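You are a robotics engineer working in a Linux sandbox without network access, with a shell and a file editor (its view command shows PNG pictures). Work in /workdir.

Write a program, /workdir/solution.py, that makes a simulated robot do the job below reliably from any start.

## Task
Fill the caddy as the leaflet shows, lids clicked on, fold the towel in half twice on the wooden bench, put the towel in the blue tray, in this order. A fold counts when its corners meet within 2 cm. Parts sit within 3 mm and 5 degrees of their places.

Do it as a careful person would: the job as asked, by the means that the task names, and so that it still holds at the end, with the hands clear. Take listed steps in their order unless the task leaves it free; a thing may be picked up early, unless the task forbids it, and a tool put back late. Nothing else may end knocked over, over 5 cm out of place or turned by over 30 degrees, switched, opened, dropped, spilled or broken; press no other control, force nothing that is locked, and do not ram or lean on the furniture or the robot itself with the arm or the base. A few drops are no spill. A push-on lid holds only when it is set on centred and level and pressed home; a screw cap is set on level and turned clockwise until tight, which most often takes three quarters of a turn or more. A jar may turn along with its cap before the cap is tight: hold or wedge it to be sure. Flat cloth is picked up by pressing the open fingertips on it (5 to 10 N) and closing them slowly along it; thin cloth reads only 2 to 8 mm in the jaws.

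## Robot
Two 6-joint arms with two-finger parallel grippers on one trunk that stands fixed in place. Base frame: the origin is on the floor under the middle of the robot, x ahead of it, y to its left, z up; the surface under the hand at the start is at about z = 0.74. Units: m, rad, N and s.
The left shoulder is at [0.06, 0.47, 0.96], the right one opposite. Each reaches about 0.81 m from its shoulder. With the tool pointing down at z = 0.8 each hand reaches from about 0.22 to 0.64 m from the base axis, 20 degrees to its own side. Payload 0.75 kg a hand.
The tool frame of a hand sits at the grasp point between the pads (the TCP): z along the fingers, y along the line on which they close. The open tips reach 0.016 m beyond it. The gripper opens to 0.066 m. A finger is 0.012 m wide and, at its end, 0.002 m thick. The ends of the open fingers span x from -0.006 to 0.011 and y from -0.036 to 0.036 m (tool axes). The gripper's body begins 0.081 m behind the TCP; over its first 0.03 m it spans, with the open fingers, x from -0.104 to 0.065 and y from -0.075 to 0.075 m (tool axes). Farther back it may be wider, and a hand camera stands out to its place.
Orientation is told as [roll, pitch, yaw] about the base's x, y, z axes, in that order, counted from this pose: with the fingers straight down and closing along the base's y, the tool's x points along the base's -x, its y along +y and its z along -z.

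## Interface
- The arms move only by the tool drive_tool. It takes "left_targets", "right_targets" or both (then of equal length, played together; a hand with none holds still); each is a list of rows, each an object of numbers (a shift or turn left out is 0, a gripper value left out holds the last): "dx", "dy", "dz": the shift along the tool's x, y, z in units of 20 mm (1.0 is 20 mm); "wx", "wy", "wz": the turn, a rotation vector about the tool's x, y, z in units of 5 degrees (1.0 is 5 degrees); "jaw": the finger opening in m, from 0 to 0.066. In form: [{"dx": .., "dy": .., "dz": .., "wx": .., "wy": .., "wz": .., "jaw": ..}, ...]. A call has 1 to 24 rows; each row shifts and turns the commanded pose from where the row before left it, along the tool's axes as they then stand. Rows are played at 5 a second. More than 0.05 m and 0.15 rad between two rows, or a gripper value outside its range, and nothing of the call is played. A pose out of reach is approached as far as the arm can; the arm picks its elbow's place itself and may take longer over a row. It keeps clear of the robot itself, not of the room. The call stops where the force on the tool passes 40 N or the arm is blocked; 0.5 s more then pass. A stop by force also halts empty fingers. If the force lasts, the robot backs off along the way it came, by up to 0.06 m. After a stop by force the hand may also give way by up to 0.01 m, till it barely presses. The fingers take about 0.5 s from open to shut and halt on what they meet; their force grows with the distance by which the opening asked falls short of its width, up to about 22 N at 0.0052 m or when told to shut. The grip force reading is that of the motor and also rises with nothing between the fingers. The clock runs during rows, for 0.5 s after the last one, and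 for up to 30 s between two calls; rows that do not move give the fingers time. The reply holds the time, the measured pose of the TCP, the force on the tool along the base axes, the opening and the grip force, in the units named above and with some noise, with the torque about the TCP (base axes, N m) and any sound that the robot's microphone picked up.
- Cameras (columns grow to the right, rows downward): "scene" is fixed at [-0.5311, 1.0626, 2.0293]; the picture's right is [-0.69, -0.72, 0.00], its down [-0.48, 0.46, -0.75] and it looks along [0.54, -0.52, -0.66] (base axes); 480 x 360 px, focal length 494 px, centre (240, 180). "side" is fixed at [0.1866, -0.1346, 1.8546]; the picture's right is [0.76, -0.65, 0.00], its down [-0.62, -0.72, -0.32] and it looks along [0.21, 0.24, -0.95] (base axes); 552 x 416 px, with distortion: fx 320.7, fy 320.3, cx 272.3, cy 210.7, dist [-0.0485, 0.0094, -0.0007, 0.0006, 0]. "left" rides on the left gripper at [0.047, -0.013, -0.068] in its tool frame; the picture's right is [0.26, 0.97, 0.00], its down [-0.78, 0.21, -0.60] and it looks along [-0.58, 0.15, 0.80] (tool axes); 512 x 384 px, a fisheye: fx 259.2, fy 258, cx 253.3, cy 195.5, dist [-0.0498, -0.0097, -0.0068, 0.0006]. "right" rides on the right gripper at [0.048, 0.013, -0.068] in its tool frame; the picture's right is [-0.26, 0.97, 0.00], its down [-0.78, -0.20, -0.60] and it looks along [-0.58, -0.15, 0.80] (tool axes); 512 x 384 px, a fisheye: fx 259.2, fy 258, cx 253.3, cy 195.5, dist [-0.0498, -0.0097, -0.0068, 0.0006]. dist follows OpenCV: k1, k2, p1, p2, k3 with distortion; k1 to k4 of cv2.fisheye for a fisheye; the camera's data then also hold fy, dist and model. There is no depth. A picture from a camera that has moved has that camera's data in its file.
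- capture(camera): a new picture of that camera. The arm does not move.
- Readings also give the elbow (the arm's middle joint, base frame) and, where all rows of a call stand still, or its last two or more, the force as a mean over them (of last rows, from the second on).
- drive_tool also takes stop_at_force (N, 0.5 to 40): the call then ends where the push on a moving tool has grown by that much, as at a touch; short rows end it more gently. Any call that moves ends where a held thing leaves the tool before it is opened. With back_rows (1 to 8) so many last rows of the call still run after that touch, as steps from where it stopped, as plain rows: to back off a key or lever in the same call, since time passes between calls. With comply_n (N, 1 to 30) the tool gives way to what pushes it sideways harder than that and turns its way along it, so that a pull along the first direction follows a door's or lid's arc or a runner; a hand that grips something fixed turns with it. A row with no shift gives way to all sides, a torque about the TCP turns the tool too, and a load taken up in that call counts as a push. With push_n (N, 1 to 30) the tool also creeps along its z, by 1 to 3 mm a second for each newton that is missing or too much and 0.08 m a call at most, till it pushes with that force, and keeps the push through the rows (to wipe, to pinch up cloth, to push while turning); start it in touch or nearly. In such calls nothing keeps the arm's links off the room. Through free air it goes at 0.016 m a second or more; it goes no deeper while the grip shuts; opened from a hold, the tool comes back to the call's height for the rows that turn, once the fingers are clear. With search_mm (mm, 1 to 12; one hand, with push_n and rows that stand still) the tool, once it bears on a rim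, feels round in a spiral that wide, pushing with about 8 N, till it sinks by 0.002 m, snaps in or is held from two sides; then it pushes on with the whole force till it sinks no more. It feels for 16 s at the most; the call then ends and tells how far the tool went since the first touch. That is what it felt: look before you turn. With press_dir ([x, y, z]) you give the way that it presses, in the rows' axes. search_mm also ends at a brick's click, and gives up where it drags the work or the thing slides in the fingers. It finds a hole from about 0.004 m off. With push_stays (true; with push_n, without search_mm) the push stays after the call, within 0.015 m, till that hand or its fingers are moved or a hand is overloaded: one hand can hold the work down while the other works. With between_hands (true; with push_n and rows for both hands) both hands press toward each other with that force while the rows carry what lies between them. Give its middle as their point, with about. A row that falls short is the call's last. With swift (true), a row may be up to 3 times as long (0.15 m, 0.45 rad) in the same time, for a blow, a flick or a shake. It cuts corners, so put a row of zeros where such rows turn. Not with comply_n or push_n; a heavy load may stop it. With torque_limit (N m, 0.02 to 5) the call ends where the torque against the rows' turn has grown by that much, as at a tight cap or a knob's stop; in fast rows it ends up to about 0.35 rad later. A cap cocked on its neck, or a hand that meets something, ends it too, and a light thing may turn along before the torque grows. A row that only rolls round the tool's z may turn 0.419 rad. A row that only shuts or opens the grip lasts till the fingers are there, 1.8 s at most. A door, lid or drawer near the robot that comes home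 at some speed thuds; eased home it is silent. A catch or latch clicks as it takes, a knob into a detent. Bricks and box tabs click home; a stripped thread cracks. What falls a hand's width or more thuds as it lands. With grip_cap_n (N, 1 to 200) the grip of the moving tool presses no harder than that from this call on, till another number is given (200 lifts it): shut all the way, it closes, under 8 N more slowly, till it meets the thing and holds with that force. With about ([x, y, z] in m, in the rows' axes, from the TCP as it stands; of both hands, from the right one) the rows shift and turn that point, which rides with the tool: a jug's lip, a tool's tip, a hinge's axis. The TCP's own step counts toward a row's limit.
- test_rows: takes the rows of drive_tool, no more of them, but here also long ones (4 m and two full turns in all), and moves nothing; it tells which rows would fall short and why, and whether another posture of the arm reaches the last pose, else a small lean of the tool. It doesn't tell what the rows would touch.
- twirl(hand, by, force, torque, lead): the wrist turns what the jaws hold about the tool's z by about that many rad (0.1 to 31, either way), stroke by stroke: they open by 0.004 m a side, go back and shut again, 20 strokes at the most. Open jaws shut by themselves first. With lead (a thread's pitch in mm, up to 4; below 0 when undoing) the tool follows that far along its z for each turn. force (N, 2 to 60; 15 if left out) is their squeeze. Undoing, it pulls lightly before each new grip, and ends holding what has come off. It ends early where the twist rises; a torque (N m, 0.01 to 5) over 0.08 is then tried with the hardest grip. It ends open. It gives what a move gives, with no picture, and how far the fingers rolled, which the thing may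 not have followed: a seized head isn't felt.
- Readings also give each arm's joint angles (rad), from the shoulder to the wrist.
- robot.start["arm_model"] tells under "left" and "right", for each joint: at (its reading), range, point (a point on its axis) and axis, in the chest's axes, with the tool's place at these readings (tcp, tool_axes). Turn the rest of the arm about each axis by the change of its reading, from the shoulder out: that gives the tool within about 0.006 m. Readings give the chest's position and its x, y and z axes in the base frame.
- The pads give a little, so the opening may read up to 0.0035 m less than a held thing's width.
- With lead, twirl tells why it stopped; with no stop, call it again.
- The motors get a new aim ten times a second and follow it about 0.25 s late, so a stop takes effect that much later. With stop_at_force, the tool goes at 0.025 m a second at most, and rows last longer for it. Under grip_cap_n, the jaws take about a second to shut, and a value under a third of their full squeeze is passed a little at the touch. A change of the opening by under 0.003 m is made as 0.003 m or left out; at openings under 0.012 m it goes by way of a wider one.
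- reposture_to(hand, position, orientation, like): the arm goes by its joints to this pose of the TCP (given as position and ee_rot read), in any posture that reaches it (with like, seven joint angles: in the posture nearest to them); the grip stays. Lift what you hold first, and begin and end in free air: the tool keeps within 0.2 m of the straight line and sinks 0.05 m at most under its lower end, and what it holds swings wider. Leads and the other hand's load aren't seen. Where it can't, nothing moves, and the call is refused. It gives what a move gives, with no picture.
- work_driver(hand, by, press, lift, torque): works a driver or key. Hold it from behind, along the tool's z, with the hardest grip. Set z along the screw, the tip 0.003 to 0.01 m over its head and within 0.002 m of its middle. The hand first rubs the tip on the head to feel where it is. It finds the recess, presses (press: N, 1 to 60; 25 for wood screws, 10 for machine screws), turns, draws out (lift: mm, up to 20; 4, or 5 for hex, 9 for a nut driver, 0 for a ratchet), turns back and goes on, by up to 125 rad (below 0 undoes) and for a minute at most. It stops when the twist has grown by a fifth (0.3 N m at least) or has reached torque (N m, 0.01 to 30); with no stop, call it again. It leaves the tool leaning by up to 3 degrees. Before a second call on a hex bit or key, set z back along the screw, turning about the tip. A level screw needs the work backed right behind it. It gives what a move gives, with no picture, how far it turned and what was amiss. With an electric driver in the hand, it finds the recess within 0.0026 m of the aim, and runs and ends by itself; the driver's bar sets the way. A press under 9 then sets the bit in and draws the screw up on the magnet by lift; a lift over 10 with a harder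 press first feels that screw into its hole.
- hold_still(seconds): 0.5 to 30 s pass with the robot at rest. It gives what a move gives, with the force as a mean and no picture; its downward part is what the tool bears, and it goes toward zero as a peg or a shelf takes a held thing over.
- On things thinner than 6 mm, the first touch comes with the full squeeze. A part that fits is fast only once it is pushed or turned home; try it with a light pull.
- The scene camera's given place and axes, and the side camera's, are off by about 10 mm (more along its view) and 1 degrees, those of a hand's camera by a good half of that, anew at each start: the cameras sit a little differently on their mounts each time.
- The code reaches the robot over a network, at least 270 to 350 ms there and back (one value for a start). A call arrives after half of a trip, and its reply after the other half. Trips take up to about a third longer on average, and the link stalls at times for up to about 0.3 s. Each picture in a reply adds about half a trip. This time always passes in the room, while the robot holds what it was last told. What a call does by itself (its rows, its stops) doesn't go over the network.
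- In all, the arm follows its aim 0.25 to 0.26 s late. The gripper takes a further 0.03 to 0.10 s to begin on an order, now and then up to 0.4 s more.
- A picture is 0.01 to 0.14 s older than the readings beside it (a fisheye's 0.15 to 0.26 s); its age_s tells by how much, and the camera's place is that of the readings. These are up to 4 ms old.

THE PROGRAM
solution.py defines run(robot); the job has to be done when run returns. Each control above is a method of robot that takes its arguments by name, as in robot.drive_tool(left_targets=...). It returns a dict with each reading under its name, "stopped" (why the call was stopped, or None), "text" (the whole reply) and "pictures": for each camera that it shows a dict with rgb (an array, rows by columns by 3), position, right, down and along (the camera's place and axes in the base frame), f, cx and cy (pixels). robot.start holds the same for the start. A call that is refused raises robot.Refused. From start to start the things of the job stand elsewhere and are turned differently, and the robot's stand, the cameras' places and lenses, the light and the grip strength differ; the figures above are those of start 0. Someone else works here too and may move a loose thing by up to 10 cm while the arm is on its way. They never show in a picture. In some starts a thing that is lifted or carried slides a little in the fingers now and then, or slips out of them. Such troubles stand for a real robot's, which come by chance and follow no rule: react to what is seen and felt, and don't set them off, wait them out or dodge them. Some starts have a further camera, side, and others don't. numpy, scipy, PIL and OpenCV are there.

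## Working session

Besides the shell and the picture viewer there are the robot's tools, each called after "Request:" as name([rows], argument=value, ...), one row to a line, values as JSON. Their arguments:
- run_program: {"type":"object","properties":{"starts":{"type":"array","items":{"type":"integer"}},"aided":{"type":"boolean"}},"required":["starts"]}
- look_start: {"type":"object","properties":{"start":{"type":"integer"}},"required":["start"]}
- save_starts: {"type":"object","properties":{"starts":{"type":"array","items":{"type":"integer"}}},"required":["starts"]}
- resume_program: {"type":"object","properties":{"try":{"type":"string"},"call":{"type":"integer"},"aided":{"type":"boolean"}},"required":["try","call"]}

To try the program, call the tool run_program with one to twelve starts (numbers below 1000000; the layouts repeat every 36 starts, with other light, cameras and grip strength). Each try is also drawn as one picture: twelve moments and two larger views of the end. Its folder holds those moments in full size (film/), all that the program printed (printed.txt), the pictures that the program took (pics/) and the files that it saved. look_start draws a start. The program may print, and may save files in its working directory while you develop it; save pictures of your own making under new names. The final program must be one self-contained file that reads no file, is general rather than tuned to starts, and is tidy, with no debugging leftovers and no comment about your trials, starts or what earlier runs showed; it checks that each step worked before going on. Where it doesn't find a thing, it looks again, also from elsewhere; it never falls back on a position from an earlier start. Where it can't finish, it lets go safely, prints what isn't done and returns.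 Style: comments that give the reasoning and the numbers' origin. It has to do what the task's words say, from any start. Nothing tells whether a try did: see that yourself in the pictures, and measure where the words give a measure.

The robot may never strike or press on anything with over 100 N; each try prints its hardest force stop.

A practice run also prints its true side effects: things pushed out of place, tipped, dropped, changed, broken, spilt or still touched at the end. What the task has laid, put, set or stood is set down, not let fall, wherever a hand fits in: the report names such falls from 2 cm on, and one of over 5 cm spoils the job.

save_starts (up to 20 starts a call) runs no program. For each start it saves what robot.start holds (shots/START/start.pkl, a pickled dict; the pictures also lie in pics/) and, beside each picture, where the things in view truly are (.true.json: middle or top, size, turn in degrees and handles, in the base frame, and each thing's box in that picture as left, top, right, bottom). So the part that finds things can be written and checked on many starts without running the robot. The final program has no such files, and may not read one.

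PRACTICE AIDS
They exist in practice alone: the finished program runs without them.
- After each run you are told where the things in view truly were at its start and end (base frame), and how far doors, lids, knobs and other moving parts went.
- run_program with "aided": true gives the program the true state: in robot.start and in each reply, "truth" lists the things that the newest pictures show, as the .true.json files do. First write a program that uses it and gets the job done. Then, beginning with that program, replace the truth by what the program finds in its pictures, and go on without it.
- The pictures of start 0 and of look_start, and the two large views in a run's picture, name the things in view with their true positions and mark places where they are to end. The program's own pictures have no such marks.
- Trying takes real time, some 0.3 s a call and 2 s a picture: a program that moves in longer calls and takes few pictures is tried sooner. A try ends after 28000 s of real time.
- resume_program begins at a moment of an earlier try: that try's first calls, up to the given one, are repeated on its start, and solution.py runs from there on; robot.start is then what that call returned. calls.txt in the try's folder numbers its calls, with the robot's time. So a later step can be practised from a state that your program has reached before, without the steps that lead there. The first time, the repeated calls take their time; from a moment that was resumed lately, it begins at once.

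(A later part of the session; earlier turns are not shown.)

```bash
cd /workdir; cat dev/var.py; wc -l src/*.py; cat src/g_towel.py
```

```text
SCOOP=((0.020,0.032),(0.015,0.029))[startno()%2]; print('VAR',SCOOP)
   515 src/a_base.py
   107 src/b_calib.py
   261 src/c_shapes.py
    70 src/d_find.py
   128 src/e_clothsee.py
    68 src/f_cloth.py
   310 src/g_towel.py
   513 src/h_caddy.py
    37 src/i_run.py
  2009 total


# ---------------------------------------------------------------- folding the towel

TRIES = 3
PACKET = np.array([0.16, 0.225])    # the towel folded twice; the second fold's loop takes up some length
INSET = {'left': 0.032, 'right': 0.026}     # from a hand to the towel's end; the left one keeps off the caddy
SCOOP = 0.015, 0.028
OFF_MIDDLE = 0.024      # the folded towel is taken so much nearer its crease, where its layers lie closer together
TO_CORNER = np.array([0.136, 0.031])    # from the tips to the corner that trails from them (the pleat takes 24 mm)
# The right fingertips' way for the second fold, counted from its end: towards the hem, along the crease and up
# (mm), then the hand's turn, its lean to the hem and its slope (degrees). It stays within half the crease's length
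# of the crease's middle, so the lying half is never tugged. It swings out over the hem, so the corners trail and
# aren't tucked under, and it rises by no more than 45 degrees, as the two layers part once they hang free.
# The hand turns and slopes as the crease does, or the cloth would have to wrinkle to make up the difference.
SWING = [(62, -338, 132, -65, 0, 12), (114, -285, 139, -35, 0, 22), (140, -230, 137, -10, 0, 28),
         (151, -178, 124, 10, 5, 30), (145, -121, 105, 30, 10, 30), (128, -77, 84, 45, 15, 28), (97, -43, 65, 59, 20, 24)]
# Two stops on its last stretch: the pose, where the trailing corner lies then in a fold that comes out true
# (mm from the lying corner, as measured), and what share of a miss along each side the hand makes up for.
SWING_STOPS = [((60, -18, 45, 73, 22, 18), (53, -57), (0.0, 0.35)), ((28, -4, 32, 82, 25, 12), (28, -24), (0.9, 0.9))]


def touches_leaflet(views, towel):
    """Whether white paper shows right behind the towel's far edge, where otherwise there is bare wood."""
    strip = Patch(towel.middle + towel.ways[0] * (TOWEL[0] / 2 + 0.008), towel.bearing, (0.008, TOWEL[1] - 0.02))
    votes = np.clip(sum(view.at(strip.grid(0.002), cloth_evidence(view)) for view in views), -1, 1).mean(0)
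    return (votes > 0).sum() * 0.002 > 0.02


def find_towel_and_tray(rig):
    """The spread towel lies in the middle of the bench and the tray on its right, give or take 0.15 m.

    Returns both, and whether the leaflet may be standing on the towel.
    """
    for shift in ((0, 0, 0), (0.03, 0.06, 0.05), (0, -0.05, 0.08)):
        views = survey(rig, shift)
        towel = find_patch(views, cloth_evidence, Patch(rig.bench + [-0.08, 0, 0.002], 0, TOWEL), 0.14, 15 * DEG)
        tray = find_patch(views[1::2], tray_evidence,
                          Patch(at_height(rig.bench - [0.14, 0.365, 0], TRAY_RIM), 0, TRAY), 0.16, 30 * DEG)
        if towel and tray:
            return towel, tray, touches_leaflet(views, towel)
    raise Trouble(f"the {'tray' if towel else 'towel'} is nowhere to be seen")


def find_from_above(rig, what, evidence, guess, slack):
    """Finds a patch with the right hand's camera, from ever higher up. Returns it and the view."""
    right = rig.right
    for height, wider in ((0.93, 0.0), (1.0, 0.06), (1.07, 0.12)):
        # From beside its near half, the camera sees it between and behind the fingers.
        rig.move(right, holding(right, at_height(guess.middle - AHEAD * 0.05, height), TOOL_DOWN), jaw=OPEN, rest=2)
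        rig.robot.tag=what  #D
        view = rig.look(right)
        patch = find_patch([view], evidence, guess, slack + wider, (12 + 150 * wider) * DEG)
        if patch:
            return patch, view
    raise Trouble(f'the {what} is nowhere to be seen')


def crease_axes(arm, bearing):
    """The fingers close along the towel's short side; the left hand leans away from the caddy beside it."""
    return tool_axes(bearing - 90 * DEG, 15 * DEG if arm.side > 0 else 0.0, bearing + 90 * DEG)


def pinch_midline(rig, towel):
    """Takes the towel halfway along both short sides. Returns the two points, or None."""
    ahead, across = towel.ways
    points = {arm: towel.middle + across * arm.side * (TOWEL[1] / 2 - INSET[arm.name]) for arm in rig.arms}
    axes = {arm: crease_axes(arm, towel.bearing) for arm in rig.arms}
    width = 0.040   # the pleat is then deep enough to hold
    # From high up a hand sees both long edges; from low down it sees to the millimetre where it is on the checks.
    # The hands turn by way of straight ahead, as the other way round ends at the wrist's stop.
    rig.play({arm: arm.path(*(holding(arm, at_height(points[arm], 0.97), facing)
                              for facing in (TOOL_DOWN, tool_axes(towel.bearing - 90 * DEG))), rest=2)
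              for arm in rig.arms})
    rig.robot.tag='high'  #D
    high = {arm: rig.look(arm) for arm in rig.arms}
    there = find_patch(list(high.values()), cloth_evidence, towel, 0.06, 3 * DEG)
    if there is None or np.linalg.norm(there.middle - towel.middle) > 0.025:     # it has been moved
        return None
    middles = {arm: halfway(high[arm], points[arm], ahead, TOWEL[0]) for arm in rig.arms}
    if all(middle is None for middle in middles.values()):
        return None
    points = {arm: either(middles[arm], points[arm]) for arm in rig.arms}
    rig.play({arm: arm.path(holding(arm, at_height(points[arm], 0.815), axes[arm]), jaw=width, rest=2)
              for arm in rig.arms})
    rig.robot.tag='low'  #D
    for arm in rig.arms:
        low, outward, inset = rig.look(arm), across * arm.side, INSET[arm.name]
        point = either(same_spot(high[arm], points[arm], low), points[arm])
        points[arm] = point + outward * (either(cloth_end(low, point, outward, inset, 0.02), inset) - inset)
    taken = pinch(rig, rig.arms, lambda arm, height, _: tips_at(at_height(points[arm], BENCH_Z + height), axes[arm]),
                  width, 9.0)
    return points if taken else None


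def crease_place(towel, tray, caddy):
    """The middle of the first fold: level with the tray, no nearer than the hands can lean, and with
    room for a finger between the towel's ends and the tray and the caddy, as far as these leave any."""
    right = tray.grid(0.01)[..., 1].max() + 0.03 + TOWEL[1] / 2
    left = surfaces([caddy])[:, 1].min() - 0.02 - TOWEL[1] / 2
    y = np.clip(towel.middle[1], right, left) if right < left else max(0.4 * left + 0.6 * right, right - 0.012)
    return np.array([np.clip(tray.middle[0] - 0.078, 0.31, 0.375), y, BENCH_Z])


def first_fold(rig, caddy):
    """Lifts the towel by its midline, so that the halves hang together, and lays it down with the crease nearest.

    Both hands keep their hold. Returns where their tips are and the tray.
    """
    for _ in range(TRIES):
        towel, tray, pinned = find_towel_and_tray(rig)
        log_towel(rig,'start')  #D
        points = pinch_midline(rig, towel)
        if points:
            break
        rig.play({arm: arm.path(holding(arm, at_height(arm.goal[0], 0.97), TOOL_DOWN)) for arm in rig.arms})
    else:
        raise Trouble('the towel cannot be picked up')
    half = np.linalg.norm(points[rig.left] - points[rig.right]) / 2 - 0.002     # a little slack
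    ends = {arm: crease_place(towel, tray, caddy) + LEFT * arm.side * half for arm in rig.arms}

    def pose(arm, back, height, lean=0.0):
        # The left hand, which lets go first, leans so that its pleat falls away from the cloth.
        lean *= DEG if arm is rig.left else 0
        return holding(arm, ends[arm] + [back, 0, height], turn(-LEFT * lean) @ crease_axes(arm, 0.0))

    print('pinned',pinned)  #D
    if pinned:      # Lifted at once, it would take the leaflet along. Drawn flat, it comes free within 0.08 m.
        points = {arm: at_height(point - AHEAD * 0.09, BENCH_Z + 0.016) for arm, point in points.items()}
        carry_cloth(rig, {arm: arm.path(holding(arm, points[arm], crease_axes(arm, towel.bearing)), step=0.005, rest=2)
                          for arm in rig.arms})
    # It hangs 0.14 m from the tips.
    carry_cloth(rig, {arm: arm.path(holding(arm, at_height(points[arm], 0.905), crease_axes(arm, towel.bearing)),
                                    step=0.015, rest=0) for arm in rig.arms})
    carry_cloth(rig, {arm: arm.path(pose(arm, 0.20, 0.17), step=0.015, rest=6) for arm in rig.arms})
    # The hem first meets the bench at a shallow angle, so that both layers trail the same way;
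    # then the hands sink no faster than they draw, which keeps the cloth from piling up.
    paths = {}
    for arm in rig.arms:
        stops = [arm.goal, pose(arm, 0.11, 0.115), pose(arm, 0.05, 0.045, 10), pose(arm, 0, 0.012, 25)]
        rows = [row for a, b, count in zip(stops, stops[1:], (8, 11, 5)) for row in between(a, b, count, 0.0)]
        paths[arm] = rows + rows[-1:] * 5
    carry_cloth(rig, paths)
    log_towel(rig,'fold 1')  #D
    return ends, tray


def draw_aside(rig, ends, tray):
    """Draws the folded towel along until the right hand can reach its left end, where the left hand then lets go.

    The right end rises clear of the tray. Returns where the left hand held it.
    """
    left, right = rig.arms
    span = np.linalg.norm(ends[left] - ends[right])
    # The second fold comes half a span from the left hand, and wants room for a tilted hand beside the tray.
    y = min(ends[left][1], tray.grid(0.01)[..., 1].max() + 0.08 + span / 2, 0.085)
    count = max(8, int((ends[left][1] - y) / 0.012))
    paths = {left: [], right: []}
    for share in np.arange(1, count + 1) / count:
        point, height = ends[left] + LEFT * (y - ends[left][1]) * share, 0.012 + 0.098 * min(1, 2 * share)
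        apart = math.sqrt(span ** 2 - height ** 2) - 0.11 * height      # the crease sags, so it spans less
        paths[left].append((*holding(left, point + UP * 0.012, left.goal[1]), 0.0))
        paths[right].append((*holding(right, point + [0, -apart, height], crease_axes(right, 0.0)), 0.0))
    carry_cloth(rig, paths)
    release_cloth(rig, [left])
    return point


def watch_corner(rig, held):
    """Puts the left hand where it sees the hem and leaves room for the right one.

    Returns the lying half's outer corner and the bearing of its short side.
    """
    left = rig.left
    rig.move(left, holding(left, held + [0.03, 0.07, 0.16], tool_axes(-45 * DEG)), jaw=OPEN, rest=0)
    # From over the corner, with the fingers shut, neither they nor the right hand hide the hem.
    for offset, slack in (((0.14, 0.12, 0.18), 0.05), ((0.11, 0.14, 0.24), 0.12)):
        rig.move(left, holding(left, held + offset, tool_axes(-25 * DEG, 20 * DEG, -90 * DEG)), jaw=0.0, rest=2)
        rig.robot.tag='static'  #D
        view = rig.look(left)
        corner = cloth_corner(view, held + [TO_CORNER[0], 0.02, 0], 0.0, slack)
        if corner is not None:
            near, far = (cloth_end(view, corner - LEFT * back, AHEAD, 0.0, 0.045) for back in (0.02, 0.13))
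            bearing = 0.0 if near is None or far is None else math.atan2(far - near, 0.11)
            return either(cloth_corner(view, corner, bearing, 0.01), corner), bearing
    raise Trouble("the towel's corner is nowhere to be seen")


def second_fold(rig, held):
    """The right hand, which still has the crease, brings its end over onto the other, watched by the left one.

    Returns the folded towel and whether its corners were seen to meet.
    """
    left, right = rig.arms
    corner, bearing = watch_corner(rig, held)
    C=log_towel(rig,'drawn'); print('seen static',((corner-C[2:].mean(0))[:2]*1000).round(),'bearing %.1f'%(bearing/DEG))  #D
    ways = about_z(bearing).T[:2]
    lying = Patch(corner - PACKET / 2 @ ways, bearing, PACKET)

    def pose(ahead, across, height, yaw, lean, slope):
        tips = at_height(corner + (np.array([ahead, across]) / 1000 - TO_CORNER + shift) @ ways, BENCH_Z + height / 1000)
        yaw = bearing + yaw * DEG
        return holding(right, tips, turn(np.cross(along(yaw), UP) * slope * DEG) @ tool_axes(yaw, lean * DEG, yaw - 90 * DEG))

    def swing(*stops, step=0.012):
        for stop in stops:      # with a halt at each, in which the cloth comes to rest
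            carry_cloth(rig, {right: right.path(pose(*stop), step=step, rest=2)})

    stops = SWING
    for attempt in range(TRIES):
        shift = np.zeros(2)
        for stop, expected, share in SWING_STOPS:
            swing(*stops, stop)
            stops, expected = [], np.array(expected) / 1000
            C=log_towel(rig,'p4' if share[0]==0 else 'p5')  #D
            # The top half turns by twice the angle by which the fold is still askew.
            seen = cloth_corner(rig.look(left), corner + expected @ ways, bearing - stop[0] / 200, 0.06, lying)
            miss = None if seen is None else ways @ (seen - corner) - expected
            if miss is not None:
                # Drawn towards the robot, the corner also swings to the left, by 0.6 of that.
                made_up = miss * share
                shift += np.clip([-made_up[0], -made_up[1] - 0.6 * made_up[0]], (-0.015, -0.008), (0.015, 0.025))
            print('seen',seen is not None and (((seen-C[:2].mean(0))[:2]*1000).round(),(miss*1000).round()),(shift*1000).round())  #D
        # Cloth cannot be pushed back, and a wrinkle in the hem drops out only when it is lifted again.
        true = miss is not None and abs(miss[0]) < 0.028 and -0.035 < miss[1] + 0.6 * miss[0] < 0.018
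        if true or attempt == TRIES - 1:
            break
        stops = SWING[:1:-1] + SWING[1:]
    # The tips stay high until they are there, or they would drag the lying half along.
    for height in (28, 15):
        swing((0, 0, height, 90, 25, 5), step=0.008)
        log_towel(rig,'p6' if height==28 else 'p7'); show(rig,right)  #D
    release_cloth(rig, [right], way=unit(UP + 0.15 * ways[0]))     # cloth that hangs on a finger isn't drawn back then
    rig.robot.tag='laid'  #D
    outer = cloth_corner(rig.look(left), corner, bearing, 0.04)
    print('seen outer',outer is not None and ((outer-corner)[:2]*1000).round(),true)  #D
    rig.move(left, (np.array([0.36, 0.30, 1.0]), TOOL_DOWN), jaw=OPEN)
    return lying, true and outer is not None and np.linalg.norm(outer - corner) < 0.02


def scoop_loop(rig, packet, point, tray, width):
    """Takes the folded towel by the loop of its second fold, which holds all four layers together.

    The hand is tilted, so that the lower tip gets under the loop. It takes no more than the loop, as the upper
    tip would otherwise gather more of the top layers than the lower one of the bottom, and shift the corners.
    Returns the point held and the tilt, or None.
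    """
    right, (gap, depth) = rig.right, SCOOP       # the lower tip goes from gap outside to depth inside
    ahead, across = packet.ways
    # At the rim's height the lower finger stands out by 14 mm, and 1 mm more for each degree of tilt.
    room = (point - tray.middle) @ tray.ways[1] - TRAY[1] / 2 - gap - 0.008
    tilt = np.clip((room - 0.014) / 0.001, 0, 30) * DEG
    axes = right.leaned(point + across * depth + UP * TIP, tool_axes(packet.bearing, tilt, packet.bearing + 90 * DEG), ahead)

    def pose(_, height, jaw):   # the lower tip slides along the bench while the upper one comes down
        lower = point + across * (depth - (gap + depth) * jaw / width) + UP * height
        return tips_at(lower + axes[:, 1] * jaw / 2, axes)

    # Opened wider, the fingers don't hide the loop's edge. It bulges 8 mm over the bench and is tinged by the wood.
    rig.move(right, pose(right, 0.06, width), pose(right, 0.036, width), step=0.02, jaw=width + 0.014, rest=2)
    rig.robot.tag='hover'  #D
    end = cloth_end(rig.look(right), point + UP * 0.008, -across, 0.0, 0.03, 0.08)
    print('scoop room %.3f %.0f'%(room,tilt/DEG),end)  #D
    if end is None:
        return None
    point = point - across * end
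    return (point, tilt) if pinch(rig, [right], pose, width, 2.0) else None


def put_in_tray(rig, packet, tray):
    """Draws the towel over the tray's rim by its last fold. Hanging free, its layers would fan out."""
    right = rig.right
    for width in (0.036, 0.040, 0.045, 0.052):
        tray, _ = find_from_above(rig, 'tray', tray_evidence, tray, 0.11)
        packet, view = find_from_above(rig, 'folded towel', cloth_evidence, packet, 0.05)
        if width==0.036: log_towel(rig,'fold 2')  #D
        across = packet.ways[1]
        loop, open_end = (packet.middle + way * either(cloth_end(view, at_height(packet.middle, BENCH_Z + height), way,
                                                                 PACKET[1] / 2), PACKET[1] / 2)
                          for way, height in ((-across, 0.018), (across, 0.003)))
        taken = scoop_loop(rig, packet, at_height(loop - packet.ways[0] * OFF_MIDDLE, BENCH_Z), tray, width)
        if taken:
            break
    else:
        raise Trouble('the folded towel cannot be picked up')
    (loop, tilt), held = taken, right.goal[0] + right.goal[1][:, 2] * TIP
    print('four jaw',right.opening)  #D
    line = tray.middle + tray.ways[0] * np.clip((held - tray.middle) @ tray.ways[0], -0.03, -0.015)

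    def tips(point, z, bearing=tray.bearing, tilt=tilt):
        return holding(right, at_height(point, z), tool_axes(bearing, tilt, bearing + 90 * DEG))

    # The open end has to drop in clear of the left wall, which is 0.103 m from the middle. Its last corner
    # lags by up to 0.02 m, as the towel is drawn out and a little askew.
    end = 0.103 - 0.013 - 0.7 * OFF_MIDDLE + 0.019 - (open_end - loop) @ across
    log_towel(rig,'held'); print('end',end)  #D
    carry_cloth(rig, {right: right.path(tips(held - across * 0.015, 0.79, packet.bearing),
                                        tips(held - across * 0.06, 0.84, packet.bearing),
                                        tips(line + tray.ways[1] * 0.02, 0.84),
                                        tips(line + tray.ways[1] * end, TRAY_RIM + 0.02), step=0.012)})
    log_towel(rig,'across')  #D
    # The towel is a little longer than the tray is wide, so the loop is brought back, well over the right wall's
    # rim, and set down inside it.
    rig.move(right, tips(line - tray.ways[1] * 0.085, TRAY_RIM + 0.028, tilt=10 * DEG),
             tips(line - tray.ways[1] * 0.078, TRAY_FLOOR + 0.022, tilt=5 * DEG), step=0.008)
    release_cloth(rig, [right], 0.02)
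    tray, view = find_from_above(rig, 'tray', tray_or_cloth_evidence, tray, 0.02)
    log_towel(rig,'in tray')  #D
    if not lies_in(view, tray):
        raise Trouble("the towel doesn't lie wholly in the tray")
```

```bash
cd /workdir; cat src/f_cloth.py src/e_clothsee.py src/i_run.py; cat dev/f1c.py; cat dev/tr.py; cat dev/sol_tw.py; cat dev/build.py
```

```text
# ---------------------------------------------------------------- handling cloth

AHEAD, LEFT = np.eye(3)[:2]


def tips_at(point, axes):
    """The pose that has the fingertips at this point."""
    return point - axes[:, 2] * TIP, axes


def holding(arm, tips, axes):
    """The pose that has the fingertips at this point, leaned as little as the arm's reach allows."""
    return tips_at(tips, arm.leaned(tips + UP * TIP, axes))


def holds_cloth(*arms):
    return all(arm.opening > 0.0008 for arm in arms)    # a layer reads 1 mm


def carry_cloth(rig, paths):
    if not rig.play(paths):
        raise Trouble('an arm was stopped while it carried the towel')
    if not holds_cloth(*paths):
        raise Trouble('the towel slipped out of the fingers')


def release_cloth(rig, arms, opening=0.024, way=None):
    """Opens a little, so that the fingers don't spread the cloth, and draws them out along their length or that way."""
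    rig.grip(arms, [opening] * 3)
    rig.play({arm: arm.path((arm.goal[0] + either(way, -arm.goal[1][:, 2]) * 0.06, None), step=0.012, rest=0)
              for arm in arms})


def pinch(rig, arms, pose, width, push):
    """Presses the open fingertips down with so many newtons and shuts them slowly.

    pose(arm, height, jaw) is the hand's pose with the tips that far over the bench and that far apart.
    True if every hand has cloth after a short lift; else they let go.
    """
    def sink(height, step):
        return {arm: arm.path(pose(arm, height, width), step=step, jaw=width) for arm in arms}

    def row(arm, jaw, force):
        return *pose(arm, ground[arm], jaw), jaw, force

    ground = dict.fromkeys(arms, 0.0)
    if (rig.play(sink(0.02, 0.015)) and rig.play(sink(0.016, 0.01))
            and rig.play({arm: rows[:-1] + [row(arm, width, max(3.0, push / 2))] * 2 for arm, rows in sink(0, 0.005).items()},
                         free=False)):
        # The cloth's thickness and the height's error are now in the reading: push on from there.
        ground = {arm: arm.position[2] - arm.goal[0][2] for arm in arms}
        rig.play({arm: [row(arm, width, push)] for arm in arms}, free=False)
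        if len(arms)==1: show(rig,arms[0],'touch'); log_towel(rig,'touch')  #D
        jaws = [*np.arange(width - 0.0035, 0, -0.0035), 0, 0, 0]    # smaller steps than 3 mm are left out
        for _ in range(3):      # cloth that shifts between the pads can stop the call
            if rig.play({arm: [row(arm, jaw, push) for jaw in jaws] for arm in arms}, free=False):
                break
            jaws = [jaw for jaw in jaws if jaw < max(arm.opening for arm in arms)] + [0]
        if len(arms)==1: show(rig,arms[0],'shut'); log_towel(rig,'shut')  #D
        rig.play({arm: [row(arm, 0, push / 2)] + arm.path(pose(arm, ground[arm] + 0.02, 0), step=0.007) for arm in arms})
        print('pinched',[arm.opening for arm in arms])  #D
        if holds_cloth(*arms):
            return True
        rig.play({arm: arm.path(pose(arm, 0.008, 0), step=0.01) for arm in arms})
    release_cloth(rig, arms)
    return False


# ---------------------------------------------------------------- seeing the towel and the tray

TOWEL = np.array([0.32, 0.46])      # spread out, along x and y
TRAY = np.array([0.286, 0.216])     # outside of its rim
TRAY_RIM, TRAY_FLOOR = 0.77, 0.745


class Patch:
    """A level rectangle: its middle, the bearing of its first side, and its size."""

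    def __init__(self, middle, bearing, size):
        self.middle, self.bearing, self.size = middle, bearing, np.array(size)
        self.ways = np.array([along(bearing), along(bearing + 90 * DEG)])

    def grid(self, step):
        first, second = (np.arange(-round(side / step / 2), round(side / step / 2) + 1) * step for side in self.size)
        return self.middle + first[:, None, None] * self.ways[0] + second[:, None] * self.ways[1]

    def holds(self, points, margin):
        return (np.abs((points - self.middle) @ self.ways.T) < self.size / 2 + margin).all(-1)


def tray_evidence(view):
    """1 where the view shows the tray's blue, -1 elsewhere. Overexposed, it still has 0.7 and the towel 0.5 at most."""
    red, blue, _ = np.moveaxis(view.tint, -1, 0)
    return np.where((blue - red > 0.68) & (blue > 0.48), 1.0, -1.0)


def cloth_evidence(view, level=0.17):
    """1 where the view shows cloth, whose white and red are bluer than wood by over that level; -1 on wood or the tray."""
    red, blue, light = np.moveaxis(view.tint, -1, 0)
    telling = (light > -1.1) | ((light > -2.0) & (blue < -0.25))    # wood in deep shadow is all the yellower
    evidence = np.where(telling, np.clip((blue - level) / 0.1, -1, 1), 0)
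    return np.where(tray_evidence(view) > 0, -1, evidence)


def tray_or_cloth_evidence(view):
    return np.maximum(tray_evidence(view), cloth_evidence(view))


def find_patch(views, evidence, guess, slack, swing):
    """The rectangle near the guess that is best filled with the evidence and best framed by its lack."""
    step, frame = 0.003, 5
    images = [evidence(view) for view in views]
    inner = tuple(np.round(guess.size[::-1] / step).astype(int) // 2 * 2 + 1)
    outer = tuple(side + 2 * frame for side in inner)
    best = None
    for bearing in guess.bearing + np.arange(-swing, swing + 1e-6, 1.5 * DEG):
        points = Patch(guess.middle, bearing, guess.size + 2 * (slack + frame * step)).grid(step)
        votes = np.clip(sum(view.at(points, image) for view, image in zip(views, images)), -1, 1)
        inside, whole = (cv2.boxFilter(votes, -1, box, normalize=False, borderType=cv2.BORDER_CONSTANT)
                         for box in (inner, outer))
        filled = inside / np.prod(inner)
        score = filled - 0.5 * (whole - inside) / (np.prod(outer) - np.prod(inner))
        cell = np.unravel_index(np.argmax(score), score.shape)
        if best is None or score[cell] > best[0]:
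            best = score[cell], filled[cell], Patch(points[cell], bearing, guess.size)
    return best[2] if best[1] > 0.45 else None


def cloth_end(view, point, way, expected, slack=0.035, level=0.17):
    """How far the cloth reaches from the point along that way; None unless its edge shows against the ground."""
    reach = np.arange(expected - slack, expected + slack, 0.001)
    points = point + reach[:, None, None] * way + np.linspace(-0.012, 0.012, 9)[:, None] * np.cross(UP, way)
    profile = view.at(points, cloth_evidence(view, level)).mean(1)
    drop = np.convolve(profile, np.repeat([-1, 1], 8) / 16, 'valid')     # over 8 mm on either side
    if drop.max() < 0.6:
        return None
    return reach[np.argmax(drop) + 8] - 0.0005


def halfway(view, point, way, length):
    """The point moved along that way to halfway between the cloth's two edges; None if neither shows."""
    ahead, behind = (cloth_end(view, point, sign * way, length / 2) for sign in (1, -1))
    shifts = [sign * (end - length / 2) for sign, end in ((1, ahead), (-1, behind)) if end is not None]
    return point + way * np.mean(shifts) if shifts else None


def same_spot(far_view, point, near_view):
    """Where the near view shows the bit of cloth that the far view shows at this point, by its checks.

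    The checks repeat every 40 mm, so the search stays within 16 mm.
    """
    span, size = 16, 0.11
    pattern = []
    for view, side in ((far_view, size), (near_view, size + span / 500)):
        points = Patch(point, 0.0, (side, side)).grid(0.001)
        cloth = view.at(points, cloth_evidence(view)) > 0.5
        if cloth.mean() < 0.15:
            return None
        red = np.minimum(view.at(points, view.tint[..., 0]), 0.35)
        pattern.append(np.where(cloth, red - red[cloth].mean(), 0).astype(np.float32))
    match = cv2.matchTemplate(pattern[1], pattern[0], cv2.TM_CCORR_NORMED)
    cell = np.array(np.unravel_index(np.argmax(match), match.shape))
    same_spot.debug = match.max(), cell - span  #D
    if match.max() < 0.25 or np.abs(cell - span).max() == span:
        return None
    return point + np.r_[cell - span, 0] / 1000


def cloth_corner(view, guess, bearing, slack, covered=None):
    """The cloth's corner near the guess that points between this bearing and its left; None if none shows.

    Cloth within the patch covered doesn't count, as it may belong to a layer below.
    """
    inner, outer = 22, 10   # mm of cloth within the corner and of wood round it
    points = Patch(at_height(guess, BENCH_Z + 0.002), bearing, [2 * (slack + inner / 1000)] * 2).grid(0.001)
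    votes = view.at(points, cloth_evidence(view))
    if covered is not None:
        votes = np.where(covered.holds(points, 0.004), np.minimum(votes, 0), votes)
    beyond = np.mgrid[-inner:inner + 1, -inner:inner + 1].max(0)
    inside, ring = beyond <= 0, (beyond > 0) & (beyond <= outer)
    kernel = (inside / inside.sum() - ring / ring.sum()) / 2
    score = cv2.matchTemplate(votes.astype(np.float32), kernel.astype(np.float32), cv2.TM_CCORR)
    row, column = np.unravel_index(np.argmax(score), score.shape)
    cloth_corner.q = score.max()  #D
    return points[row + inner, column + inner] if score.max() > 0.6 else None     # a straight edge scores 0.55


def lies_in(view, tray):
    """Whether the view shows a folded towel's worth of cloth in the tray, and next to none round it."""
    points = Patch(tray.middle, tray.bearing, tray.size + 0.08).grid(0.002)
    cloth = view.at(points, cloth_evidence(view)) > 0.5
    inside = tray.holds(points, 0.012)      # what stands up against a wall shows beyond it
    print('in tray',cloth[inside].sum()*0.002**2/(TOWEL.prod()/4),cloth[~inside].sum()/cloth[inside].sum())  #D
    return cloth[inside].sum() * 0.002 ** 2 > 0.6 * TOWEL.prod() / 4 and cloth[~inside].sum() < 0.1 * cloth[inside].sum()


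# ---------------------------------------------------------------- the job

def let_go(rig, filler):
    """Sets down what the hands hold and takes them up, clear of the work."""
    try:
        if filler.item:
            filler.put_down()
        arms = [arm for arm in rig.arms if arm.jaw < 0.001 and not filler.item]     # shut on the towel
        if arms:
            rig.play({arm: arm.path(holding(arm, at_height(arm.goal[0], BENCH_Z + 0.035), arm.goal[1]), step=0.012)
                      for arm in arms}, free=False)
            release_cloth(rig, arms)
        rig.play({arm: arm.path(holding(arm, at_height(arm.goal[0], max(arm.goal[0][2], 0.95)), arm.goal[1]), step=0.015)
                  for arm in rig.arms})
    except (Trouble, rig.robot.Refused) as trouble:
        print(f'The hands could not be cleared: {trouble}.')


def run(robot):
    rig = Rig(robot)
    filler = Filler(rig)
    undone = ['filling the caddy', 'the first fold', 'the second fold', 'putting the towel in the tray']
    try:
        filler.fill()
        undone.pop(0)
        ends, tray = first_fold(rig, filler.caddy)
        undone.pop(0)
        packet, corners_meet = second_fold(rig, draw_aside(rig, ends, tray))
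        undone.pop(0)
        put_in_tray(rig, packet, tray)
        print('Done: the caddy is filled and the folded towel lies in the tray.' if corners_meet else
              "The caddy is filled and the towel is in the tray, but the second fold's corners were not seen to meet.")
    except (Trouble, robot.Refused) as trouble:
        print(f"Stopped, as {trouble}. Not done: {', '.join(undone)}.")
        let_go(rig, filler)
import sys,re,glob,os,numpy as np
R=[]
for d in sorted(glob.glob('/workdir/runs/*')):
    name=d.split('/')[-1]
    if not int(sys.argv[1])<=int(name[:3])<=int(sys.argv[2]) or not os.path.exists(d+'/out.txt'): continue
    t=open(d+'/out.txt').read(); C={m[1]:np.array(eval(m[2])) for m in re.finditer(r'\] (.*) corners (\[\[.*\]\]) top (\S+)',t)}
    if not all(k in C for k in('fold 1','p4','fold 2','drawn')): continue
    a,b,c=C['fold 1'],C['p4'],C['fold 2']; e=C['drawn']
    br=re.search(r'bearing (\S+)',t)
    R.append(((a[1]-a[0])[0],f"{name[-4:]} f1 {(a[1]-a[0])[0]} {(a[2]-a[3])[0]} dr {(e[1]-e[0])[0]} p4 {(b[0]-b[1])[0]} f2 {(c[0]-c[1])[0]},{(c[0]-c[1])[1]} br {br[1]}"+(' P' if 'pinned True' in t else '')))
R=[r[1] for r in sorted(R)]
n=(len(R)+2)//3
for i in range(n): print(' | '.join(x.ljust(46) for x in R[i::n]))
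import sys,re,glob,numpy as np
# transfer summary: change of c0,c1,c2 relative to c3 since fold 2
f=lambda v:','.join(str(int(round(x))) for x in v)
lo,hi=int(sys.argv[1]),int(sys.argv[2]) if len(sys.argv)>2 else 999
for d in sorted(glob.glob('/workdir/runs/*')):
    name=d.split('/')[-1]
    if not lo<=int(name[:3])<=hi: continue
    C={};top={};o=name.replace('start',''); ex=''
    for l in open(d+'/out.txt'):
        m=re.match(r'\[(\d+)\] (.*) corners (\[\[.*\]\]) top (\S+)',l)
        if m: C[m[2]]=np.array(eval(m[3])); top[m[2]]=float(m[4])*1000-740
        if re.search('VAR',l): o+=' '+l.strip()[4:]
        if re.search('STOP|out of reach',l): ex+=' !'+l.strip()[:60]
        if 'four jaw' in l: o+=' j%.1f'%(1000*float(l.split()[2]))
    rel=lambda t:(C[t]-C[t][3])[:3,:2]
    for t in('shut','held','up','across','in tray'):
        if t in C and 'fold 2' in C: r=rel(t)-rel('fold 2'); o+=f" |{t} "+(f(r[:2,1]) if t!='in tray' else ' '.join(f(v) for v in r)+f" top {top[t]:.0f} z {f(C[t][:,2]-745)}")
    print(o+ex[:150])
exec(open('/workdir/dev/x.py').read())
def run(robot):
    sp=Spy(robot)
    try:
        exec(open('/workdir/dev/var.py').read(),globals())
        rig=Rig(sp); t=sp.thing('topping caddy')
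        caddy=Caddy(at_height(t[0]['centre'],.74),about_z((t[0]['yaw']+90)*DEG))
        try:
            ends,tray=first_fold(rig,caddy)
            packet,true=second_fold(rig,draw_aside(rig,ends,tray))
            put_in_tray(rig,packet,tray); print('DONE',true,sp.last['t'])
        except Trouble as e: print('STOP',e); log_towel(rig,'trouble')
    finally: sp.save()
import glob,re,sys
s=''.join(open(f).read() for f in sorted(glob.glob('/workdir/src/[a-z]_*.py')))
s=''.join(l for l in s.splitlines(True) if not l.rstrip().endswith('#D'))
compile(s,'solution.py','exec'); open(sys.argv[1] if len(sys.argv)>1 else '/workdir/solution.py','w').write(s); print(len(s.splitlines()),'lines; longest',max(map(len,s.splitlines())))
```

```bash
cd /workdir; python dev/f1c.py 86 88; python dev/tr.py 88
```

```text
2025 f1 10 4 dr 8 p4 0 f2 1,-2 br -5.2         | 2056 f1 13 1 dr 7 p4 -1 f2 -3,8 br -1.0        | 2069 f1 14 -2 dr 7 p4 1 f2 1,-3 br 1.6        
2065 f1 10 0 dr 8 p4 -1 f2 -1,-1 br -5.2       | 2058 f1 13 1 dr 11 p4 -1 f2 1,-4 br -2.6       | 2071 f1 14 3 dr 10 p4 -2 f2 -2,5 br -0.5      
2040 f1 11 1 dr 7 p4 1 f2 2,-3 br -2.6         | 2060 f1 13 0 dr 12 p4 -3 f2 -3,3 br 0.5        | 2073 f1 14 0 dr 8 p4 -1 f2 0,0 br -1.0        
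2026 f1 12 1 dr 10 p4 3 f2 2,5 br -0.5         | 2072 f1 13 0 dr 9 p4 -1 f2 0,0 br -4.7         | 2057 f1 15 3 dr 10 p4 -3 f2 1,2 br -5.2       
2031 f1 12 0 dr 7 p4 -3 f2 0,-1 br -6.2        | 2029 f1 14 1 dr 10 p4 4 f2 1,11 br -1.0        | 2063 f1 15 0 dr 8 p4 -1 f2 0,1 br -0.5        
2036 f1 12 -2 dr 6 p4 0 f2 2,-2 br -1.6        | 2033 f1 14 0 dr 6 p4 -1 f2 -2,3 br 0.5         | 2039 f1 16 -2 dr 8 p4 -1 f2 -2,3 br 1.6 P     
2047 f1 12 1 dr 24 p4 1 f2 0,-3 br -2.6        | 2053 f1 14 1 dr 9 p4 0 f2 1,-1 br -1.6         | 2074 f1 16 2 dr 1 p4 -4 f2 0,-5 br 0.5 P      
2052 f1 12 1 dr 6 p4 1 f2 3,-5 br -3.1         | 2055 f1 14 1 dr 8 p4 5 f2 7,-8 br -1.6         | 2067 f1 18 8 dr 12 p4 11 f2 20,8 br -5.2      
2070 f1 12 0 dr 8 p4 1 f2 3,-3 br -4.2         | 2059 f1 14 -1 dr 6 p4 0 f2 1,-1 br -6.7        | 2075 f1 19 -3 dr 10 p4 -2 f2 -1,0 br 2.1 P    
2041 f1 13 0 dr 7 p4 0 f2 1,-2 br -2.1 P       | 2064 f1 14 4 dr 6 p4 1 f2 1,-3 br -2.1         | 2044 f1 20 9 dr 0 p4 14 f2 16,0 br -2.6       
2048 f1 13 -2 dr 5 p4 1 f2 0,1 br 1.0          | 2066 f1 14 2 dr 7 p4 1 f2 1,1 br -3.6          | 2061 f1 21 4 dr 13 p4 16 f2 11,0 br -6.7      
2054 f1 13 1 dr 5 p4 2 f2 3,-3 br -1.6         | 2068 f1 14 -2 dr 14 p4 -2 f2 0,-5 br -0.5      | 2062 f1 21 1 dr 13 p4 2 f2 5,1 br -4.2        
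088_2064 (0.02, 0.032) j3.5 |shut 0,0 |held 1,0 |across 1,0 |in tray -4,2 -3,0 -3,-1 top 49 z 7,5,2,1
088_2065 (0.015, 0.029) j2.5 |shut -1,-1 |held -1,0 |across -11,-10 |in tray 0,-11 -4,-9 -3,-5 top 63 z 7,5,2,1
088_2066 (0.02, 0.032) j2.7 |shut 0,0 |held 0,-1 |across 1,3 |in tray -3,1 -4,3 -3,0 top 50 z 5,4,2,1
088_2067 (0.015, 0.029) j3.6 |shut -1,1 |held -2,0 |across -4,-2 |in tray 8,-4 -1,-2 -3,0 top 71 z 1,5,3,1
088_2068 (0.02, 0.032) j5.5 |shut 0,-1 |held 1,0 |across -12,-13 |in tray 0,-11 -1,-12 -4,-5 top 58 z 10,9,13,1
088_2069 (0.015, 0.029) j3.1 |shut -1,-1 |held -2,-1 |across -15,-15 |in tray -1,-15 -1,-14 -2,-4 top 56 z 8,7,2,1
088_2070 (0.02, 0.032) j2.8 |shut 0,0 |held -1,-1 |across -11,-10 |in tray 1,-11 -2,-10 0,-7 top 47 z 5,4,2,1
088_2071 (0.015, 0.029) j3.1 |shut -1,0 |held -2,-1 |across -6,-1 |in tray -7,-6 -6,-1 -3,-4 top 64 z 8,7,2,1
088_2072 (0.02, 0.032) j2.0 |shut 0,0 |held 0,0 |across 5,5 |in tray -3,4 -3,4 -2,0 top 45 z 6,5,3,1
088_2073 (0.015, 0.029) j3.1 |shut 0,0 |held 0,0 |across -11,-11 |in tray -2,-12 -1,-11 -3,-2 top 60 z 7,6,3,1
088_2074 (0.02, 0.032) j4.2 |shut 0,0 |held 0,0 |across 4,1 |in tray -1,3 -1,0 -2,-1 top 54 z 13,13,3,1
088_2075 (0.015, 0.029) j3.1 |shut -1,-1 |held -1,-1 |across -14,-11 |in tray 6,-14 4,-11 0,-2 top 53 z 8,7,3,1
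```

```bash
cd /workdir; grep -n "scoop room\|pinched\|fold 2\|four" runs/088_start2070/out.txt | cut -c1-220; echo; grep -h "fold 2" runs/08[6-8]*/out.txt | sed 's/.*top //' | sort | uniq -c | tr '\n' ';'; echo; for d in runs/08[6-8]*; do echo -n "$(grep -c 'scoop room' $d/out.txt) "; done
```

```text
3:pinched [0.002, 0.002]
17:[53] fold 2 corners [[519, 33, 745], [516, 36, 744], [516, 36, 742], [515, 30, 741]] top 0.772 open 0.27 d01 4 d23 6 d03 6 d12 2 
18:scoop room 0.053 30 0.0005000000000000286
23:pinched [0.0]
24:scoop room 0.059 30 0.0035000000000000313
29:pinched [0.0]
30:scoop room 0.061 30 0.0025000000000000304
35:pinched [0.0]
36:scoop room 0.078 30 0.0015000000000000295
41:pinched [0.0028]
42:four jaw 0.0028

      1 0.766 open 0.27 d01 4 d23 6 d03 7 d12 4 ;      1 0.769 open 0.27 d01 2 d23 9 d03 12 d12 6 ;      1 0.77 open 0.26 d01 3 d23 7 d03 7 d12 4 ;      1 0.77 open 0.27 d01 1 d23 7 d03 6 d12 4 ;      1 0.77 open 0.27 d01 3 d23 8 d03 7 d12 4 ;      1 0.771 open 0.26 d01 9 d23 7 d03 10 d12 9 ;      1 0.771 open 0.27 d01 2 d23 6 d03 6 d12 3 ;      1 0.771 open 0.27 d01 4 d23 7 d03 6 d12 3 ;      1 0.771 open 0.27 d01 5 d23 7 d03 7 d12 4 ;      1 0.772 open 0.27 d01 1 d23 7 d03 6 d12 4 ;      1 0.772 open 0.27 d01 4 d23 6 d03 6 d12 2 ;      1 0.773 open 0.27 d01 2 d23 5 d03 8 d12 4 ;      1 0.773 open 0.27 d01 2 d23 8 d03 9 d12 3 ;      1 0.773 open 0.27 d01 5 d23 7 d03 9 d12 5 ;      1 0.774 open 0.26 d01 2 d23 6 d03 9 d12 2 ;      1 0.774 open 0.26 d01 3 d23 7 d03 8 d12 4 ;      1 0.774 open 0.26 d01 5 d23 7 d03 10 d12 9 ;      1 0.774 open 0.27 d01 10 d23 7 d03 4 d12 8 ;      1 0.774 open 0.27 d01 2 d23 8 d03 10 d12 4 ;      1 0.775 open 0.26 d01 3 d23 8 d03 8 d12 2 ;      1 0.775 open 0.27 d01 16 d23 10 d03 13 d12 13 ;      1 0.775 open 0.27 d01 2 d23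 7 d03 12 d12 2 ;      1 0.776 open 0.26 d01 2 d23 8 d03 12 d12 4 ;      1 0.776 open 0.26 d01 21 d23 8 d03 15 d12 16 ;      1 0.776 open 0.27 d01 5 d23 7 d03 9 d12 7 ;      1 0.777 open 0.27 d01 3 d23 6 d03 7 d12 6 ;      1 0.777 open 0.27 d01 5 d23 7 d03 10 d12 5 ;      1 0.778 open 0.27 d01 2 d23 6 d03 8 d12 3 ;      1 0.779 open 0.26 d01 5 d23 10 d03 15 d12 7 ;      1 0.779 open 0.27 d01 11 d23 6 d03 8 d12 10 ;      1 0.779 open 0.27 d01 3 d23 7 d03 9 d12 7 ;      1 0.78 open 0.27 d01 4 d23 7 d03 7 d12 1 ;      1 0.782 open 0.27 d01 2 d23 6 d03 9 d12 5 ;      1 0.783 open 0.26 d01 11 d23 8 d03 11 d12 8 ;      1 0.783 open 0.27 d01 2 d23 6 d03 6 d12 3 ;      1 0.787 open 0.27 d01 3 d23 4 d03 7 d12 4 ;
1 1 1 1 1 1 1 1 1 1 1 1 1 4 1 4 1 1 1 4 1 1 1 4 1 1 1 1 1 1 4 1 1 1 1 1 
```

```bash
cd /workdir; for d in runs/08[6-8]*; do n=$(grep -c 'scoop room' $d/out.txt); if [ $n -gt 1 ]; then echo $d; grep "scoop room" $d/out.txt | tr '\n' ';'; echo; fi; done; sed -n 17,45p runs/088_start2070/out.txt | cut -c1-200; ls runs/088_start2070 runs/088_start2070/pics
```

```text
runs/087_start2053
scoop room 0.068 30 None;scoop room 0.068 30 None;scoop room 0.068 30 None;scoop room 0.068 30 -0.0004999999999999792;
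runs/087_start2055
scoop room 0.073 30 None;scoop room 0.075 30 None;scoop room 0.076 30 None;scoop room 0.075 30 None;
runs/087_start2059
scoop room 0.078 30 None;scoop room 0.075 30 None;scoop room 0.075 30 None;scoop room 0.075 30 -0.006499999999999985;
runs/087_start2063
scoop room 0.061 30 None;scoop room 0.064 30 None;scoop room 0.063 30 None;scoop room 0.063 30 None;
runs/088_start2070
scoop room 0.053 30 0.0005000000000000286;scoop room 0.059 30 0.0035000000000000313;scoop room 0.061 30 0.0025000000000000304;scoop room 0.078 30 0.0015000000000000295;
[53] fold 2 corners [[519, 33, 745], [516, 36, 744], [516, 36, 742], [515, 30, 741]] top 0.772 open 0.27 d01 4 d23 6 d03 6 d12 2 
scoop room 0.053 30 0.0005000000000000286
[59] t=121.8 touch r p=[ 0.396  -0.19    0.7639] e=[ 1.9 -0.3  0.4] eR=[-0.2 -0.4 -0.2] F=[ 4.8  3.5 -3.5] jaw=0.036
[59] touch corners [[519, 33, 745], [516, 36, 744], [516, 36, 742], [515, 30, 741]] top 0.772 open 0.27 d01 4 d23 6 d03 6 d12 2 
[60] t=125.2 shut r p=[ 0.3985 -0.156   0.7553] e=[ 0.8 -2.6  0.8] eR=[-0.2 -0.4 -0.1] F=[-5.7 -5.2  7.3] jaw=0.0
[60] shut corners [[524, 42, 745], [521, 45, 744], [521, 45, 742], [520, 39, 741]] top 0.769 open 0.26 d01 4 d23 6 d03 6 d12 2 
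pinched [0.0]
scoop room 0.059 30 0.0035000000000000313
[74] t=149.3 touch r p=[ 0.3906 -0.1856  0.7645] e=[-0.9 -0.6  0.1] eR=[0.  0.1 0. ] F=[ 2.1  1.7 -2.5] jaw=0.0396
[74] touch corners [[521, 36, 745], [518, 39, 744], [518, 40, 742], [517, 33, 741]] top 0.765 open 0.27 d01 4 d23 7 d03 6 d12 2 
[75] t=153.0 shut r p=[ 0.396  -0.1536  0.756 ] e=[ 0.2 -3.   1.6] eR=[ 0.6 -0.2 -0.1] F=[-5.3 -6.1  9.4] jaw=0.0016
[75] shut corners [[526, 43, 745], [522, 46, 744], [523, 47, 742], [522, 40, 741]] top 0.769 open 0.26 d01 5 d23 7 d03 6 d12 2 
pinched [0.0]
scoop room 0.061 30 0.0025000000000000304
[89] t=177.0 touch r p=[ 0.3965 -0.1786  0.7656] e=[ 1.1 -0.3  0. ] eR=[ 0.1 -0.1 -0.1] F=[ 2.4  3.1 -3.2] jaw=0.0448
[89] touch corners [[524, 39, 745], [521, 42, 744], [521, 43, 742], [520, 36, 741]] top 0.765 open 0.27 d01 4 d23 7 d03 6 d12 2 
[90] t=180.9 shut r p=[ 0.4021 -0.1492  0.7552] e=[ 2.7 -3.2  0.9] eR=[ 0.3 -0.4 -0.2] F=[-5.2 -5.4  9.1] jaw=0.0
[90] shut corners [[528, 46, 745], [525, 49, 744], [525, 50, 742], [524, 43, 741]] top 0.77 open 0.26 d01 4 d23 7 d03 6 d12 2 
pinched [0.0]
scoop room 0.078 30 0.0015000000000000295
[104] t=204.6 touch r p=[ 0.3941 -0.1593  0.7671] e=[-1.   0.1 -0.2] eR=[ 0.   0.2 -0. ] F=[-0.6 -0.2 -3.4] jaw=0.0516
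[104] touch corners [[528, 46, 745], [525, 49, 744], [525, 50, 742], [524, 44, 741]] top 0.766 open 0.27 d01 4 d23 6 d03 6 d12 2 
[105] t=208.8 shut r p=[ 0.4043 -0.1308  0.7607] e=[ 4.8 -0.6  6.4] eR=[ 0.6 -0.6 -0.7] F=[-5.  -5.7 12.4] jaw=0.008
[105] shut corners [[532, 53, 745], [528, 56, 744], [529, 56, 742], [528, 50, 741]] top 0.768 open 0.26 d01 5 d23 6 d03 6 d12 2 
pinched [0.0028]
four jaw 0.0028
[106] held corners [[533, 54, 745], [530, 57, 744], [530, 58, 742], [529, 52, 741]] top 0.768 open 0.25 d01 4 d23 6 d03 6 d12 2 
end -0.1293000000000001
[108] across corners [[528, -292, 750], [523, -288, 749], [524, -285, 747], [523, -284, 746]] top 0.801 open 0.25 d01 6 d23 1 d03 10 d12 3 
runs/088_start2070:
calls.txt
film
film.png
log.pkl
out.txt
pics
printed.txt
solution.py

runs/088_start2070/pics:
000_left.json
000_left.png
000_right.json
000_right.png
000_scene.json
000_scene.png
000_side.json
000_side.png
002_left.json
002_left.png
003_right.json
003_right.png
006_left.json
006_left.png
007_right.json
007_right.png
009_left.json
009_left.png
010_right.json
010_right.png
015_left.json
015_left.png
016_right.json
016_right.png
019_left.json
019_left.png
020_right.json
020_right.png
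042_left.json
042_left.png
054_left.json
054_left.png
056_left.json
056_left.png
063_left.json
063_left.png
067_right.json
067_right.png
069_right.json
069_right.png
072_right.json
072_right.png
085_right.json
085_right.png
088_right.json
088_right.png
090_right.json
090_right.png
103_right.json
103_right.png
106_right.json
106_right.png
108_right.json
108_right.png
121_right.json
121_right.png
123_right.json
123_right.png
126_right.json
126_right.png
141_right.json
141_right.png
```

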